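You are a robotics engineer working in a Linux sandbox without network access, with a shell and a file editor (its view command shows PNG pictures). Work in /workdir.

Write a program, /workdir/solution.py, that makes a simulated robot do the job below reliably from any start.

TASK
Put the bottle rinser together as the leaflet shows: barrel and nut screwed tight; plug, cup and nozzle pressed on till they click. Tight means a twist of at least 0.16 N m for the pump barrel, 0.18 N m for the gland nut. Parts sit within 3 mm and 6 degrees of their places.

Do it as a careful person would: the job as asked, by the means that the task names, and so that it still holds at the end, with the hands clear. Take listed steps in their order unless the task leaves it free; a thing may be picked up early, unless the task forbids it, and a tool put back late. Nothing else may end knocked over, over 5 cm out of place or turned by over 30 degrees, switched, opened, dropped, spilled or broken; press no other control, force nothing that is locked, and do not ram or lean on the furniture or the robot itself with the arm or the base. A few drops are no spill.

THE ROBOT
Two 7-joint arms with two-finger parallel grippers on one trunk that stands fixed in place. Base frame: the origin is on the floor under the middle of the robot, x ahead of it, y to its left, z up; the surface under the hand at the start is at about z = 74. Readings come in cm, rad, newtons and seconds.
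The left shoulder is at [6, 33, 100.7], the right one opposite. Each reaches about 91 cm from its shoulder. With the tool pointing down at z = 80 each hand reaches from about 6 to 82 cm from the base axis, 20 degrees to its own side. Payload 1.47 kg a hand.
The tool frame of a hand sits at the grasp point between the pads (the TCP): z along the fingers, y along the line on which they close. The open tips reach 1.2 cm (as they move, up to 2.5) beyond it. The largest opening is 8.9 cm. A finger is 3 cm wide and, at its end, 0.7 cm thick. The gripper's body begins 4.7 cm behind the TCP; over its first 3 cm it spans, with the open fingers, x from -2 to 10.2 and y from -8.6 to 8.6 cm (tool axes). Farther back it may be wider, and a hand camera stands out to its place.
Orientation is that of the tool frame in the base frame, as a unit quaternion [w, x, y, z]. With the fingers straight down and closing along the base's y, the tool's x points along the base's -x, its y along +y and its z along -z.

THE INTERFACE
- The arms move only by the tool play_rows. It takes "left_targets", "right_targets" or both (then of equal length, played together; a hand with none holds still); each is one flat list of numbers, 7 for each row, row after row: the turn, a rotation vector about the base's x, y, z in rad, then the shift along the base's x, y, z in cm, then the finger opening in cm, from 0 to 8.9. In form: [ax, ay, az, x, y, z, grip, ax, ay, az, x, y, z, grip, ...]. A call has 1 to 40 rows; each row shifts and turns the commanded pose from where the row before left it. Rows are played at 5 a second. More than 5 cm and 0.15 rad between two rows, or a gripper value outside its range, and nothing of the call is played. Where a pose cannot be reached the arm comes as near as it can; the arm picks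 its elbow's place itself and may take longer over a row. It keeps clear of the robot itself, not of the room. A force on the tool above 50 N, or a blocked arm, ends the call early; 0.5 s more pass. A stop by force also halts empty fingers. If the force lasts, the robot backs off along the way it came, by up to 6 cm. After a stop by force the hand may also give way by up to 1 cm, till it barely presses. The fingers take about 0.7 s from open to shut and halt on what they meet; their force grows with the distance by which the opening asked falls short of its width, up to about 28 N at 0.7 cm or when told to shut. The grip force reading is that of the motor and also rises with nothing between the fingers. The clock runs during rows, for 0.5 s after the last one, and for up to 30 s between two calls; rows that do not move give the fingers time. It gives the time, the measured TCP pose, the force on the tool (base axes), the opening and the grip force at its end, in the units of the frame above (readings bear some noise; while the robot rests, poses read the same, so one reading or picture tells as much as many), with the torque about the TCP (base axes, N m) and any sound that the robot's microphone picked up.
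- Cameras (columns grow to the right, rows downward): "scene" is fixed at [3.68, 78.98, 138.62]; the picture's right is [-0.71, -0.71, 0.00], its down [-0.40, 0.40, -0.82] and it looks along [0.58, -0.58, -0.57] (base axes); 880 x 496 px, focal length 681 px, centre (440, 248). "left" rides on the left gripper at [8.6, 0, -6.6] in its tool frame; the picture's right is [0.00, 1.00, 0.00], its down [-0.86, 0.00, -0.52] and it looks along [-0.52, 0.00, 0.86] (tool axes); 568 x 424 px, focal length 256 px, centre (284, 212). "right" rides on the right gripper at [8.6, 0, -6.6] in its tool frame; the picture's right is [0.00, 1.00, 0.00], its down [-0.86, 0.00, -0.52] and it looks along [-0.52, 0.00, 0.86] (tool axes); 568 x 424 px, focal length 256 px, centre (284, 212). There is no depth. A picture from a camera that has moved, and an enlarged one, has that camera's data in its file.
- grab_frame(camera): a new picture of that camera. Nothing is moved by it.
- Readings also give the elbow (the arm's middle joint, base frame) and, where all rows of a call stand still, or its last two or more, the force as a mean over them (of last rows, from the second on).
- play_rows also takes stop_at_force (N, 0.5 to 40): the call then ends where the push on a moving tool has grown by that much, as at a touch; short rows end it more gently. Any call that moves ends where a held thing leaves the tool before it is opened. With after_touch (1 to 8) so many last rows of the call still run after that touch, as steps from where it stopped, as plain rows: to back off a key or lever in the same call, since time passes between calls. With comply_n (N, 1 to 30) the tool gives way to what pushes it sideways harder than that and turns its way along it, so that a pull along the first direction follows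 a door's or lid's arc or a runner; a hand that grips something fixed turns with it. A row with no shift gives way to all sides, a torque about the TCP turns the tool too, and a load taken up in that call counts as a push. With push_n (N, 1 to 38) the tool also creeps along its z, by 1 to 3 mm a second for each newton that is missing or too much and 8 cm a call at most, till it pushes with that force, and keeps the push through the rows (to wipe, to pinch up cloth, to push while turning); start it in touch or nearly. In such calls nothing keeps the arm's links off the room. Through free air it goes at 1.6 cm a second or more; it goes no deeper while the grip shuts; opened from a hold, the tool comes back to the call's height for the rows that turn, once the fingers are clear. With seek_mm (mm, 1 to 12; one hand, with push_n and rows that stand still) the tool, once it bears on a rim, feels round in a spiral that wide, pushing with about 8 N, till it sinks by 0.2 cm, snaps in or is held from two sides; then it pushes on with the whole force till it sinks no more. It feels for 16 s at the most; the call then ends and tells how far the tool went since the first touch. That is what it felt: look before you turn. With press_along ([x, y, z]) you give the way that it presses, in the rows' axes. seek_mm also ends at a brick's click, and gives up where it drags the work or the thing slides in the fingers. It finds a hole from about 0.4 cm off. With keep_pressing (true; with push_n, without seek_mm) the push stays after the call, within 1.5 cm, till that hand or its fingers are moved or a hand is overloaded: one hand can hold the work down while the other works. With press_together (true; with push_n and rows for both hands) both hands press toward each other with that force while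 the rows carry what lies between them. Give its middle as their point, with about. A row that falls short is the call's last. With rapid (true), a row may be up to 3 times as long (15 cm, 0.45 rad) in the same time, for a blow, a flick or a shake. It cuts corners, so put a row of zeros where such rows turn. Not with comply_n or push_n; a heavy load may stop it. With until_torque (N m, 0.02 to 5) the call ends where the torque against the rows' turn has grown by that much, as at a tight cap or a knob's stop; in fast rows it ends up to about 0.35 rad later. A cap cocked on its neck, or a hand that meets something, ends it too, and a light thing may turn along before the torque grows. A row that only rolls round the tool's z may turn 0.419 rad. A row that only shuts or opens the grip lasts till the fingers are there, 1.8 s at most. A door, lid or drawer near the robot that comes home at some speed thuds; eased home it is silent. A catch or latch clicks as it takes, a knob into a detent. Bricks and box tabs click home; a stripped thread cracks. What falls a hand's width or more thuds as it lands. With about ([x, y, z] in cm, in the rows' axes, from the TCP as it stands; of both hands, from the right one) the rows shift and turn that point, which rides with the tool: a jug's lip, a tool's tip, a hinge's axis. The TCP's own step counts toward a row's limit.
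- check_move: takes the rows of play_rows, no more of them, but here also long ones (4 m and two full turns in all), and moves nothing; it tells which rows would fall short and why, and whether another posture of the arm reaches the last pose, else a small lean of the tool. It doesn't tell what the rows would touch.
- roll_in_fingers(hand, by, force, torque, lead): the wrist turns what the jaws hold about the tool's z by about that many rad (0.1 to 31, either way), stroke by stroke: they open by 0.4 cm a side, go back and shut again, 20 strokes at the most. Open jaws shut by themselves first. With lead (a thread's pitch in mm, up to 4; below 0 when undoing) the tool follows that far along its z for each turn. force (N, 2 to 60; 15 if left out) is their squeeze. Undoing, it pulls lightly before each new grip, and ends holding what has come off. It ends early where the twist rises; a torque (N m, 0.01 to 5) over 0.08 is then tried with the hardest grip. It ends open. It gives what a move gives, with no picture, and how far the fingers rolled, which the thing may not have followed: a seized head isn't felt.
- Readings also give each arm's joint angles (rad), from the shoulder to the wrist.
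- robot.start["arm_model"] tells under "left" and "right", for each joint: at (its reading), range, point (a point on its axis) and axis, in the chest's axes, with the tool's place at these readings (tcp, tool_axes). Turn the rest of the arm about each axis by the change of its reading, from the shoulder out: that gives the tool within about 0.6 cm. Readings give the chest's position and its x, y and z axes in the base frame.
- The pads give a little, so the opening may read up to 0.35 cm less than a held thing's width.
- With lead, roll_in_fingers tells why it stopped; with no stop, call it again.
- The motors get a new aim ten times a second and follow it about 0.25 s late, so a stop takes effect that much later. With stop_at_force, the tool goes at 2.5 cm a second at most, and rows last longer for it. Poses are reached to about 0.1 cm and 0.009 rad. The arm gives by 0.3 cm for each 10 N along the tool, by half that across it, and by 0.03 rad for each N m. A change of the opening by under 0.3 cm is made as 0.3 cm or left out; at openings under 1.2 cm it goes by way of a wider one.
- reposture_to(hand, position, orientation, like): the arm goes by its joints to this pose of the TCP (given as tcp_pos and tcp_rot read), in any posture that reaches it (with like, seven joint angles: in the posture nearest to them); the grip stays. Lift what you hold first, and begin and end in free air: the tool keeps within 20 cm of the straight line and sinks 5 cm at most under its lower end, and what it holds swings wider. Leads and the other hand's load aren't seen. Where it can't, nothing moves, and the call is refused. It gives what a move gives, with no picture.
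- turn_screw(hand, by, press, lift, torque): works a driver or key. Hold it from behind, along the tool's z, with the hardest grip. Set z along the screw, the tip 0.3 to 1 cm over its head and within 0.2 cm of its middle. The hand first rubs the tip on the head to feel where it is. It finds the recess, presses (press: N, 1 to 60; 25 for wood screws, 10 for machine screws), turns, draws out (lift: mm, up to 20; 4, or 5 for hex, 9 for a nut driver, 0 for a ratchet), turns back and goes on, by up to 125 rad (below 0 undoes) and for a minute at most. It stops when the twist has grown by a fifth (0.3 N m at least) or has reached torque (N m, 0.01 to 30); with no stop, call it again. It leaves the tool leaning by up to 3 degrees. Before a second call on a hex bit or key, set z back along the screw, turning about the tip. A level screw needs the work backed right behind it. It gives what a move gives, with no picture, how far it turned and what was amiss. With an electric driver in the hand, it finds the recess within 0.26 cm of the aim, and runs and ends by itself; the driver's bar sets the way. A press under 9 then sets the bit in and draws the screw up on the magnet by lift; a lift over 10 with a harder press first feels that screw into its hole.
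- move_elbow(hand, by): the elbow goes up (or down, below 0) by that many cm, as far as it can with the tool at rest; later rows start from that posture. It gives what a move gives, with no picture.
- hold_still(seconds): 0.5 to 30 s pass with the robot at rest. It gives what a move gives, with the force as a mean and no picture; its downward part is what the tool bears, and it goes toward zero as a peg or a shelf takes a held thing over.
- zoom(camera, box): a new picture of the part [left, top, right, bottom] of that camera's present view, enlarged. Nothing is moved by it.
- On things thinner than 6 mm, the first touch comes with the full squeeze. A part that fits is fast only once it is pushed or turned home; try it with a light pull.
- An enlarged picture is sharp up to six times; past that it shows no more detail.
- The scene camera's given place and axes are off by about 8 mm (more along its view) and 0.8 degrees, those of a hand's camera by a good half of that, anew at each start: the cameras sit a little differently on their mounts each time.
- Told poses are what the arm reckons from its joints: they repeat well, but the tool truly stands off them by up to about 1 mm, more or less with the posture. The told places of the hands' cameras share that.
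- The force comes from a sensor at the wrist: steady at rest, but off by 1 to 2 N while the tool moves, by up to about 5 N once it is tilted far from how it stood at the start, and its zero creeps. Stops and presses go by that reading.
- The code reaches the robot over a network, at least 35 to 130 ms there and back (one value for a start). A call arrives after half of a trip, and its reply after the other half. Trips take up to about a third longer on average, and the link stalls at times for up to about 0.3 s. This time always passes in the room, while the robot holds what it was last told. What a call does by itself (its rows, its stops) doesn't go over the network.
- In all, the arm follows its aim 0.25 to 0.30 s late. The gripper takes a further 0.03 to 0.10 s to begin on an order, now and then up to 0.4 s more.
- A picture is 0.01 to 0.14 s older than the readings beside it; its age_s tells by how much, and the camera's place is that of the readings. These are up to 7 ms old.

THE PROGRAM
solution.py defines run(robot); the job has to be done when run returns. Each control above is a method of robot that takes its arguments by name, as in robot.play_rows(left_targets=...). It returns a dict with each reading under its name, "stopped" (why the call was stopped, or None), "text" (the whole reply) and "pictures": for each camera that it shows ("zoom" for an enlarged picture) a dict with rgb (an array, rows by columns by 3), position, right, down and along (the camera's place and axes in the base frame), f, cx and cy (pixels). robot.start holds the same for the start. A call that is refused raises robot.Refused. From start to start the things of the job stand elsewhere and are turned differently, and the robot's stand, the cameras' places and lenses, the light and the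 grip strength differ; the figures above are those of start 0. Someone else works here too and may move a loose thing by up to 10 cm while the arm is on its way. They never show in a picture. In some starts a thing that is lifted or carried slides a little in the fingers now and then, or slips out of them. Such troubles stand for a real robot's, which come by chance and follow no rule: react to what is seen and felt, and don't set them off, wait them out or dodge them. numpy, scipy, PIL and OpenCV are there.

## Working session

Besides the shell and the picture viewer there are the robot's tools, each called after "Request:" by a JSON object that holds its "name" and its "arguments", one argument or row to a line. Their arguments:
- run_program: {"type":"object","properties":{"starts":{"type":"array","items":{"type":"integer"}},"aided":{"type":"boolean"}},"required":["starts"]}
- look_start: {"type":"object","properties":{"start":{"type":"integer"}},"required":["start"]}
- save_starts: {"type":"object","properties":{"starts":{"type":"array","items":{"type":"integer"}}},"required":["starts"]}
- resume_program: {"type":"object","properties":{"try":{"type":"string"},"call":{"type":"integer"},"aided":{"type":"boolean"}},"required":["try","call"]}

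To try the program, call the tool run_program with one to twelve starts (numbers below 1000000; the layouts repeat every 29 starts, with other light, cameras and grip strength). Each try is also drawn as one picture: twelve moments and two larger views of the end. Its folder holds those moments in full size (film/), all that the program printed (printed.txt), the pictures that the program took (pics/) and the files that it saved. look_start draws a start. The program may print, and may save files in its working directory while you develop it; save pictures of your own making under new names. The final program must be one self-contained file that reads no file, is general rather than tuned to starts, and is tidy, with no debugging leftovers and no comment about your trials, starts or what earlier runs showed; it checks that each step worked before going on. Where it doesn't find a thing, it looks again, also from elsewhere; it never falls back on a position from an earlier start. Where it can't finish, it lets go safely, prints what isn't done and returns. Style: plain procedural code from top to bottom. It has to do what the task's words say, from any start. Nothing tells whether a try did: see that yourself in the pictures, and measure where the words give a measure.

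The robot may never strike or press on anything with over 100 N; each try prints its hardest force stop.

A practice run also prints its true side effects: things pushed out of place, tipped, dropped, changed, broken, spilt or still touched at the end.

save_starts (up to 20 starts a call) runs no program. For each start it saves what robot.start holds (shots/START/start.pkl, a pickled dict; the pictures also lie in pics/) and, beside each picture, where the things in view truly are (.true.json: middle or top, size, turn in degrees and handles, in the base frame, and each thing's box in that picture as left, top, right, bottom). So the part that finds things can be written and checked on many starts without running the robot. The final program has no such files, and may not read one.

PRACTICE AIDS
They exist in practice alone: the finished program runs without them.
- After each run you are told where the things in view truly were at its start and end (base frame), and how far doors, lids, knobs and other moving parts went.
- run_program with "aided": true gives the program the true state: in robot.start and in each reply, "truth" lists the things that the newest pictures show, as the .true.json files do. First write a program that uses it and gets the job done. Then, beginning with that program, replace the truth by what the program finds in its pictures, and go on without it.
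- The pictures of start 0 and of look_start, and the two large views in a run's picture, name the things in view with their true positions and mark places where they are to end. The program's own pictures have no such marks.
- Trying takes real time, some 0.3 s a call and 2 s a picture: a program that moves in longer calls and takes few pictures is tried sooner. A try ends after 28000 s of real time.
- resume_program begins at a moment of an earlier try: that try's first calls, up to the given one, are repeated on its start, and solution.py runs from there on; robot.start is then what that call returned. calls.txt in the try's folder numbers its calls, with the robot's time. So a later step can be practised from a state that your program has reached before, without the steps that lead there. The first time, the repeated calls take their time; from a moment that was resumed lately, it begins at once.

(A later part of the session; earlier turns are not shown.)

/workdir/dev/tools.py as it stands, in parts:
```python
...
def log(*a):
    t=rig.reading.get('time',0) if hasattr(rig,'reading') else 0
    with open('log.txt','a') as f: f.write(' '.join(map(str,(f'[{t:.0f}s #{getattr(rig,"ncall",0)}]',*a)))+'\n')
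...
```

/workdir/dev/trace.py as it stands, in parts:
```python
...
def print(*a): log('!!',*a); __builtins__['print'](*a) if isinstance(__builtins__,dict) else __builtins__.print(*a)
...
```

View /workdir/tmp/a.png

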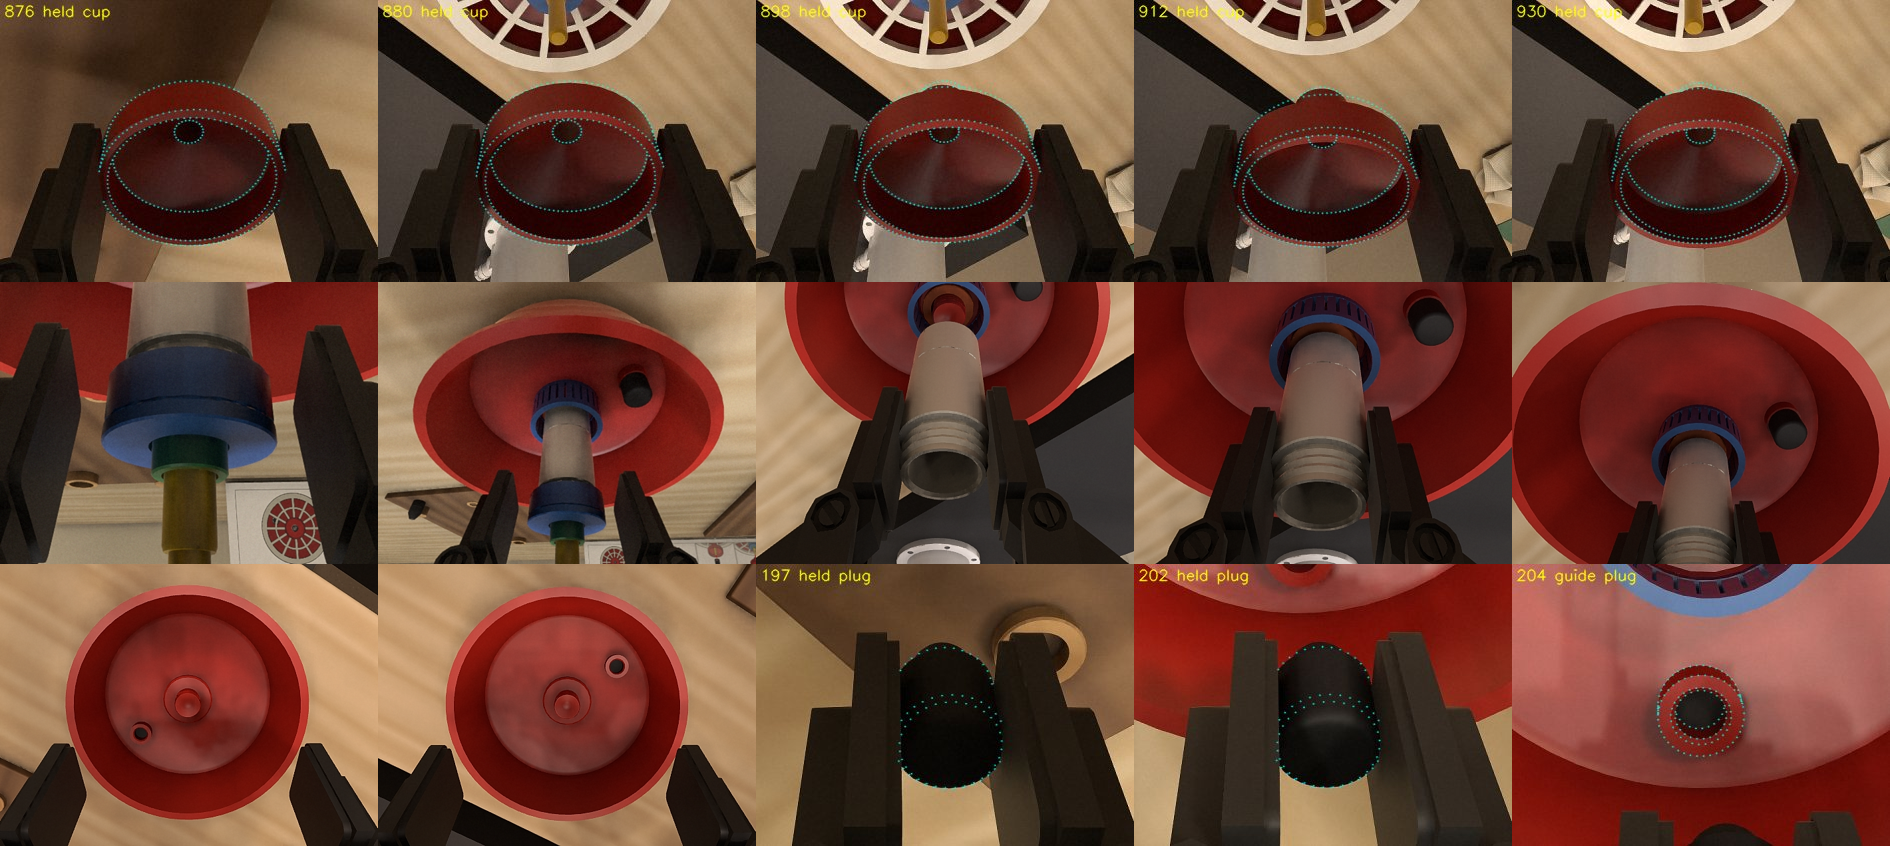

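```bash
cd /workdir && cat > dev/st.py <<'E'
import re,glob,sys,collections,numpy as np
rows=collections.defaultdict(list); odd=[]
for d in sorted(glob.glob('/workdir/runs/'+sys.argv[1])):
    first=False
    for l in open(d+'/log.txt'):
        if ' take ' in l: first=True
        m=re.search(r'#(\d+)\].*held (\w+) gap (\S+) (\S+) moved \[(.*?)\] (\S+)deg agree \[(.*)\]',l)
        if m and m[2]!='bowl':
            v=[*map(float,m[5].split()),float(m[6])]; a=[*map(float,m[7].split())]
            rows[m[2],first].append(v+[max(a),float(m[4])]); first=False
            if m[2] not in('seal','cup') and (abs(v[3])>2.5 or np.linalg.norm(v[:3])>0.25 or len(a)>1): odd.append(f"{d[-8:]} #{m[1]} {m[2]} {m[3]} {v} {a}")
np.set_printoptions(precision=2,suppress=True)
for k in sorted(rows): r=np.array(rows[k]); print(k,len(r),'med',np.median(r,0),'mad',np.median(abs(r-np.median(r,0)),0)[:4],'minagree',r[:,4].min())
print('\n'.join(odd))
E
python3 dev/st.py '034_*'; grep -h "saf\|stop_at_force': 3" runs/034_*/log.txt | wc -l; for s in 1 2 5 6 8 11 12; do echo -n "$s: "; grep -o 'hover [a-z]*' runs/034_start$s/log.txt | uniq -c | awk '$1>1{printf "%s x%s  ",$3,$1}'; echo; done
```

```text
('ball', False) 6 med [-0.01  0.   -0.01  0.    0.92 28.1 ] mad [0.01 0.   0.01 0.  ] minagree 0.39
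('ball', True) 6 med [ 0.07 -0.01  0.06  0.    0.84 27.9 ] mad [0.03 0.01 0.01 0.  ] minagree 0.48
('barrel', False) 22 med [ 0.    0.    0.    0.    0.66 27.75] mad [0.01 0.   0.01 0.1 ] minagree 0.38
('barrel', True) 16 med [-0.08  0.    0.04 -0.2   0.65 27.8 ] mad [0.03 0.01 0.01 0.2 ] minagree 0.5
('bush', False) 6 med [-0.01  0.    0.01  0.    0.73 27.45] mad [0. 0. 0. 0.] minagree 0.65
('bush', True) 6 med [-0.07 -0.01  0.06  0.35  0.7  28.2 ] mad [0.01 0.02 0.03 0.05] minagree 0.65
('cup', False) 15 med [ 0.    0.   -0.05 -0.1   0.63  4.3 ] mad [0.07 0.   0.04 0.2 ] minagree 0.34
('cup', True) 8 med [ 0.07  0.01 -0.08 -0.55  0.67  5.95] mad [0.03 0.01 0.07 0.25] minagree 0.5
('grid', False) 13 med [ 0.    0.    0.01  0.    0.72 27.6 ] mad [0.01 0.   0.01 0.1 ] minagree 0.65
('grid', True) 12 med [ 0.01  0.01  0.01 -0.2   0.69 27.8 ] mad [0.04 0.01 0.01 0.2 ] minagree 0.54
('nozzle', False) 5 med [ 0.    0.    0.   -0.1   0.75 27.9 ] mad [0.  0.  0.  0.1] minagree 0.75
('nozzle', True) 2 med [-0.06 -0.03  0.02  0.55  0.8  28.05] mad [0.03 0.   0.   0.05] minagree 0.79
('nut', False) 17 med [ 0.    0.    0.    0.2   0.74 27.9 ] mad [0.  0.  0.  0.1] minagree 0.63
('nut', True) 6 med [-0.09 -0.01  0.04  0.35  0.65 28.05] mad [0.01 0.01 0.02 0.1 ] minagree 0.55
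('plug', False) 12 med [-0.02  0.    0.02  0.3   0.55 27.95] mad [0.01 0.   0.01 0.1 ] minagree 0.46
('plug', True) 12 med [-0.07  0.    0.03  1.3   0.55 27.8 ] mad [0.04 0.   0.01 0.25] minagree 0.5
('plunger', False) 6 med [ 0.01  0.   -0.01  0.    0.7  27.85] mad [0.01 0.   0.01 0.  ] minagree 0.62
('plunger', True) 6 med [-0.03 -0.01 -0.02  0.35  0.66 27.9 ] mad [0.01 0.01 0.01 0.1 ] minagree 0.6
('seal', False) 14 med [0.   0.   0.   0.   0.56 1.35] mad [0.01 0.   0.   0.05] minagree 0.09
('seal', True) 17 med [ 0.02  0.    0.01 -0.3   0.65  1.2 ] mad [0.03 0.01 0.02 0.3 ] minagree 0.13
('spring', False) 8 med [0.   0.   0.01 0.   0.56 9.75] mad [0.   0.   0.01 0.  ] minagree 0.48
('spring', True) 8 med [ 0.    0.    0.03  0.    0.5  10.7 ] mad [0.   0.   0.01 0.  ] minagree 0.46
('strainer', False) 11 med [ 0.    0.    0.   -0.1   0.77 27.7 ] mad [0.  0.  0.  0.1] minagree 0.66
('strainer', True) 11 med [-0.02  0.01 -0.02  0.1   0.75 27.7 ] mad [0.02 0.01 0.03 0.1 ] minagree 0.66
_start11 #143 strainer 5.25 [-0.06, 0.01, 0.01, 3.3] [0.75]
_start12 #200 plug 1.81 [-0.03, 0.0, 0.03, 0.3] [0.46, 0.1, 0.26, 0.33, 0.09, 0.22, 0.11]
_start12 #942 grid 5.32 [0.46, 0.0, 0.44, -0.4] [0.26, 0.7]
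4_start3 #197 plug 1.81 [-0.0, 0.0, -0.01, 11.1] [0.46, 0.13, 0.28, 0.52, 0.1, 0.15, 0.11]
4_start5 #414 barrel 3.29 [0.1, 0.02, 1.08, -2.2] [0.32, 0.31, 0.2, 0.26, 0.22, 0.31, 0.38]
4_start5 #440 barrel 3.29 [-0.06, -0.02, 0.43, -0.2] [0.34, 0.69]
4_start5 #689 barrel 3.36 [0.04, 0.01, 0.04, -3.7] [0.5, 0.2, 0.39, 0.23, 0.39, 0.21, 0.28]
77
1: nut x4  
2: nut x4  cup x3  
5: 
6: nut x4  nozzle x4  
8: nut x2  cup x6  
11: nut x2  
12: 
```

```bash
cd /workdir && ls && ls src dev && wc -l src/* && cat src/a_*.py src/b_*.py
```

```text
__pycache__
data
dev
lg.sh
mk.sh
pics
runs
shots
sl.sh
solution.py
src
start0
tmp
dev:
base.py
e1.py
e10.py
e11.py
e12.py
e13.py
e14.py
e15.py
e16.py
e17.py
e18.py
e2.py
e20.py
e21.py
e3.py
e4.py
e5.py
e6.py
e7.py
e8.py
e9.py
ed.py
eng.py
g1.py
g2.py
k1.py
kin.py
lib.py
mont.py
sh.py
st.py
tools.py
trace.py
x1.py
x2.py

src:
a_head.py
b_arm.py
c_fit.py
d_find.py
e_room.py
f_look.py
g_handle.py
h_job.py
  182 src/a_head.py
  144 src/b_arm.py
  236 src/c_fit.py
  316 src/d_find.py
  176 src/e_room.py
  209 src/f_look.py
  262 src/g_handle.py
  431 src/h_job.py
 1956 total
"""Puts the bottle rinser together in the order of its leaflet.

Lengths are in cm, angles in rad, forces in N. A pose is a 4 x 4 matrix; a part's pose has its
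origin in the middle of its foot and its z along its axis.
"""
import heapq
from functools import cache
from itertools import chain, islice, permutations
from types import SimpleNamespace

import cv2
import numpy as np
from scipy.spatial.transform import Rotation

HANDS = ("left", "right")
SIDE = {"left": 1, "right": -1}
UP = np.array([0.0, 0.0, 1.0])
OPEN = 8.9
TABLE = 74.0
CAMERA_AXES = Rotation.from_euler("zy", [90, -31.146], degrees=True).as_matrix()

# Sections of the parts as (radius, height), running counter-clockwise round the material.
SECTIONS = {
    "bowl": [(0, 0), (.5, 0), (.5, .3), (7.3, .3), (7.78, .8), (8.68, 5.7), (8.98, 5.7), (8.98, 6), (8.38, 6),
             (7.45, 1.0), (7.2, .8), (2.2, .8), (2.2, 1.22), (2.07, 1.35), (1.09, 1.35),
             (1.09, 3.15), (1.03, 3.2), (0, 2.8)],
    "drain": [(.6, 0), (1, 0), (1, .8), (.7, .8), (.6, .7)],
    "strainer": [(2.305, 0), (2.695, 0), (2.695, 2.4), (2.305, 2.4)],
    "plug": [(0, 0), (.48, 0), (.565, .1), (.565, .7), (.898, .7), (.898, 2.29), (.82, 2.37),
             (0, 2.37)],
    "seal": [(1.193, 0), (1.798, 0), (1.798, .45), (1.745, .5), (1.193, .5)],
    "barrel": [(1.16, 0), (1.71, 0), (1.71, 2.3), (1.71, 6.22), (1.42, 6.22), (1.42, 7.5),
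               (1.27, 7.5), (1.16, 7.39)],
    "ball": [(.7 * np.sin(a), .7 - .7 * np.cos(a)) for a in np.linspace(0, np.pi, 7)],
    "spring": [(.9, 0), (1.075, 0), (1.075, 4.5), (.9, 4.5)],
    "plunger": [(0, 0), (1.11, 0), (1.11, .87), (.598, .87), (.598, 4.7), (.445, 4.7),
                (.445, 9.38), (.32, 9.48), (0, 9.48)],
    "bush": [(.665, 0), (1.112, 0), (1.112, .6), (1.456, .6), (1.456, .81), (1.405, .86),
             (.905, .86), (.905, 2.13), (.855, 2.18), (.665, 2.18)],
    "nut": [(1.5, 0), (2.103, 0), (2.103, 1.53), (2.05, 1.58), (.975, 1.58), (.975, 1.2),
            (1.5, 1.2)],
    "grid": [(7.56, 0), (8.2, 0), (8.2, .6), (8.96, .6), (8.96, .93), (7.56, .93)],
    "hub": [(2.34, .6), (2.75, .6), (2.75, 2.38), (2.34, 2.38)],
    "cup": [(.49, 0), (.955, 0), (.955, 1.2), (2.703, 2.41), (2.703, 3.62), (2.446, 3.62),
            (2.446, 2.58), (.49, 1.41)],
    "nozzle": [(0, 0), (.853, 0), (.853, 1.77), (.4, 2.6), (.149, 2.6), (0, 2.6)],
}
SECTIONS = {name: np.array(s + s[:1], float).round(4) for name, s in SECTIONS.items()}

COLOURS = {"bowl": "red", "cup": "red", "seal": "orange", "plunger": "yellow", "bush": "green",
           "strainer": "blue", "nut": "blue", "plug": "black", "nozzle": "black", "grid": "white",
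           "barrel": "white", "spring": "steel", "ball": "steel"}
BOARDS = {"pump board": (28, 25), "grid board": (29, 22)}
# The boards' pegs and rings as (x, y, radius, height, radius of the hole).
PEGS = {"pump board": [(10, 8.5, 1, 1.15, 0), (10, 0, 1.61, .85, 1.2), (10, -8.5, .4, 1.4, 0),
                       (0, 8.5, .3, .5, 0), (-10, 8.5, 1.03, .5, .63), (-10, 0, 1, .1, .6),
                       (-10, -8.5, .66, 1.4, 0)],
        "grid board": [(-10.85, -5, .93, .7, 0)]}
LEAFLET = np.array([(13.4, -21, 26.5), (0, -21, 0), (0, 21, 0), (13.4, 21, 26.5)])

rig = SimpleNamespace()
inverse = np.linalg.inv


class Trouble(Exception):
    """A step did not work out."""


class Lost(Trouble):
    """A part is gone, so trying again is of no use."""


def things(but=None):
    """The parts whose places are known, as (name, pose)."""
    fitted = [(name, shifted(rig.bowl, shift)) for name, shift in rig.fitted.items()]
    return [(name, pose) for name, pose in [*rig.loose.items(), *fitted] if name != but]


# ---------------------------------------------------------------- geometry

def unit(vectors):
    return vectors / np.maximum(np.linalg.norm(vectors, axis=-1, keepdims=True), 1e-9)


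def turn(vector):
    return cv2.Rodrigues(np.array(vector, float))[0]


def turn_vector(axes):
    return Rotation.from_matrix(axes).as_rotvec()


def frame(position=(0, 0, 0), axes=np.eye(3)):
    pose = np.eye(4)
    pose[:3, :3], pose[:3, 3] = axes, position
    return pose


def carry(pose, points):
    """Points given in the pose's frame, in the frame that the pose is given in."""
    return np.asarray(points, float) @ pose[:3, :3].T + pose[:3, 3]


def shifted(pose, shift):
    return frame(pose[:3, 3] + shift, pose[:3, :3])


def heading(azimuth):
    return np.array([np.cos(azimuth), np.sin(azimuth), 0.0])


def tipped(axis):
    """The shortest turn that takes the vertical to this axis."""
    hinge = np.cross(UP, axis) + [1e-8, 0, 0]
    return turn(hinge / np.linalg.norm(hinge) * np.arccos(np.clip(axis[2], -1, 1)))


def tilt_of(pose):
    return np.arccos(np.clip(pose[2, 2], -1, 1))


@cache
def height_of(name):
    return SECTIONS["hub" if name == "grid" else name][:, 1].max()


def radius_of(name):
    return SECTIONS[name][:, 0].max()


@cache
def size_of(name):
    """The radius of a ball round the part."""
    return np.hypot(radius_of(name), height_of(name) / 2)


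@cache
def surface_of(name, spacing):
    """Points all over the part, in its own frame."""
    section, rings = SECTIONS[name], []
    if name == "grid":
        section = np.r_[section[:-1], [(2.75, 0.93)], SECTIONS["hub"][2:]]
    for start, end in zip(section, section[1:]):
        count = int(np.linalg.norm(end - start) / spacing) + 1
        for radius, height in np.linspace(start, end, count, endpoint=False):
            angles = np.linspace(0, 2 * np.pi, int(6.3 * radius / spacing) + 1, endpoint=False)
            rings.append(np.c_[radius * np.cos(angles), radius * np.sin(angles), 0 * angles + height])
    return np.concatenate(rings)


def rim_of(board):
    return np.array([(1, 1, 0), (-1, 1, 0), (-1, -1, 0), (1, -1, 0), (1, 1, 0)]) * [*BOARDS[board], 0] / 2


def middle_of(name, pose):
    return carry(pose, UP * height_of(name) / 2)


def lowest_of(name, pose):
    radii, heights = SECTIONS[name].T
    return pose[2, 3] + (heights * pose[2, 2] - radii * np.sin(tilt_of(pose))).min()


def pointing_down(position, yaw, pitch=0.0):
    """A tool pose with the fingers down; at yaw 0 the camera is on the robot's side."""
    return frame(position, turn(UP * yaw) @ turn([0, np.pi + pitch, 0]))


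def tip_reach(opening):
    """How far the finger tips stand beyond the TCP; they swing on a parallel linkage."""
    return np.sqrt(5.5 ** 2 - (opening / 2 - 0.9) ** 2) - 3.0


def finger_boxes(opening):
    """Both fingers' pads, backs and links as (low corner, high corner) in the tool frame."""
    side, tip = opening / 2, tip_reach(opening)
    one = np.array([[(-1.5, side, tip - 3.9), (1.5, side + 0.7, tip)],
                    [(-0.9, side + 0.7, tip - 3.9), (0.9, side + 1.25, tip - 0.6)],
                    [(-1.6, side, -4.7), (1.6, side + 1.6, tip - 3.7)],
                    [(-1.6, side, -8.0), (1.6, 5.6 + 0.34 * opening, min(tip - 5.6, -3.6))]])
    return np.concatenate([one, np.sort(one * [1, -1, 1], axis=1)])


# ---------------------------------------------------------------- arms

def call(control, **arguments):
    reply = getattr(rig.robot, control)(**arguments)
    rig.reading.update(reply)
    rig.clicks += "snap" in reply["text"]
    return reply


def tool_pose(hand):
    w, x, y, z = rig.reading[hand + "_tcp_rot"]
    return frame(rig.reading[hand + "_tcp_pos"], Rotation.from_quat([x, y, z, w]).as_matrix())


def opening_of(hand):
    return rig.reading[hand + "_finger_gap"]


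def joints_of(hand):
    return np.array(rig.reading[hand + "_joint angles"])


def shoulder_of(hand):
    return carry(rig.chest, rig.arms[hand]["point"][0])


def arm_pose(hand, joints):
    """The tool's pose, and a point on and the direction of each joint's axis."""
    arm = rig.arms[hand]
    axes, origin = rig.chest[:3, :3], rig.chest[:3, 3]
    points, directions = [], []
    for point, axis, change in zip(arm["point"], arm["axis"], joints - arm["at"]):
        points.append(origin + axes @ point)
        directions.append(axes @ axis)
        axes = axes @ turn(axis * change)
        origin = points[-1] - axes @ point
    tool = frame(origin + axes @ arm["tcp"], axes @ arm["tool_axes"].T)
    return tool, np.array(points), np.array(directions)


def flange_of(hand, tool):
    """The way from the shoulder to the wrist."""
    return tool[:3, 3] - 24.7 * tool[:3, 2] - shoulder_of(hand)


def within_reach(hand, tool):
    return np.linalg.norm(flange_of(hand, tool)) < 73


def posture_for(hand, goal):
    """Joint angles with the elbow up that reach the goal with room to spare, or None."""
    arm = rig.arms[hand]
    sense = np.sign(arm["axis"][0][2])
    flange = flange_of(hand, goal)
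    if not within_reach(hand, goal):
        return None
    joints = np.array([sense * np.arctan2(flange[1], flange[0]), 0.4, 0, 1.6, 0, 1.1, 0])
    axes = arm_pose(hand, joints)[0][:3, :3]
    joints[6] = sense * np.arctan2(goal[:3, 0] @ axes[:, 1], goal[:3, 0] @ axes[:, 0])
    for _ in range(30):
        tool, points, directions = arm_pose(hand, joints)
        error = np.r_[goal[:3, 3] - tool[:3, 3], 20 * turn_vector(goal[:3, :3] @ tool[:3, :3].T)]
        if np.abs(error).max() < 0.02:
            break
        slopes = np.r_[np.cross(directions, tool[:3, 3] - points).T, 20 * directions.T]
        eased = slopes * [1, 1, 0.02, 1, 0.2, 1, 1]
        step = eased.T @ np.linalg.solve(slopes @ eased.T + 0.1 * np.eye(6), error)
        joints += step * min(1, 0.4 / max(np.abs(step).max(), 1e-9))
    else:
        return None
    joints[6] = (joints[6] + np.pi) % (2 * np.pi) - np.pi
    spare = np.minimum(joints - arm["range"][:, 0], arm["range"][:, 1] - joints)
    if spare.min() < 0.15 or joints[3] < 0.7 or abs(joints[4]) > 1.9:
        return None
    return joints


def difference(pose, other):
    """The turn and the shift that take the other pose to this one."""
    return np.r_[turn_vector(pose[:3, :3] @ other[:3, :3].T), pose[:3, 3] - other[:3, 3]]


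def after_row(pose, row):
    return frame(pose[:3, 3] + row[3:6], turn(row[:3]) @ pose[:3, :3])


def rows_through(hand, poses, step):
    rows, last = [], rig.aim[hand]
    for pose in poses:
        change = difference(pose, last)
        count = max(np.linalg.norm(change[3:]) / step, np.linalg.norm(change[:3]) / 0.14, 1)
        count = int(np.ceil(count))
        rows += [np.r_[change / count, rig.grip[hand]]] * count
        last = pose
    return rows


def reset_aim(hand):
    rig.aim[hand], rig.aim_weight[hand] = tool_pose(hand), 0.5


def play(hand, rows, **options):
    """Plays rows of one hand and keeps track of the pose that the arm aims at."""
    for first in range(0, len(rows), 40):
        batch = rows[first:first + 40]
        reply = call("play_rows", **{hand + "_targets": np.ravel(batch).tolist()}, **options)
        for row in batch:
            rig.aim[hand] = after_row(rig.aim[hand], row)
        off = np.linalg.norm(difference(tool_pose(hand), rig.aim[hand]) * np.repeat([15, 1], 3))
        if reply["stopped"] or "push_n" in options or off > 0.7:
            reset_aim(hand)
        if reply["stopped"]:
            break
    return reply


def move(hand, goal, step=3.5, **options):
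    return play(hand, rows_through(hand, [goal], step), **options)


def rest(hand, seconds=0.5):
    """Lets the arm settle; gives the force on the tool. The readings refine the arm's aim."""
    force = np.array(call("hold_still", seconds=seconds)[hand + "_mean force"])
    rig.aim_weight[hand] = min(rig.aim_weight[hand] + 1, 4)
    off = difference(tool_pose(hand), rig.aim[hand])
    rig.aim[hand] = after_row(rig.aim[hand], off / rig.aim_weight[hand])
    return force


def still_rows(hand, count):
    return [np.r_[np.zeros(6), rig.grip[hand]]] * count


def set_grip(hand, opening):
    rig.grip[hand] = float(np.clip(opening, 0, OPEN))
    return play(hand, still_rows(hand, 2))


def reposture(hand, goal, joints):
    x, y, z, w = Rotation.from_matrix(goal[:3, :3]).as_quat().tolist()
    call("reposture_to", hand=hand, position=goal[:3, 3].tolist(), orientation=[w, x, y, z],
         like=joints.tolist())
    reset_aim(hand)
```

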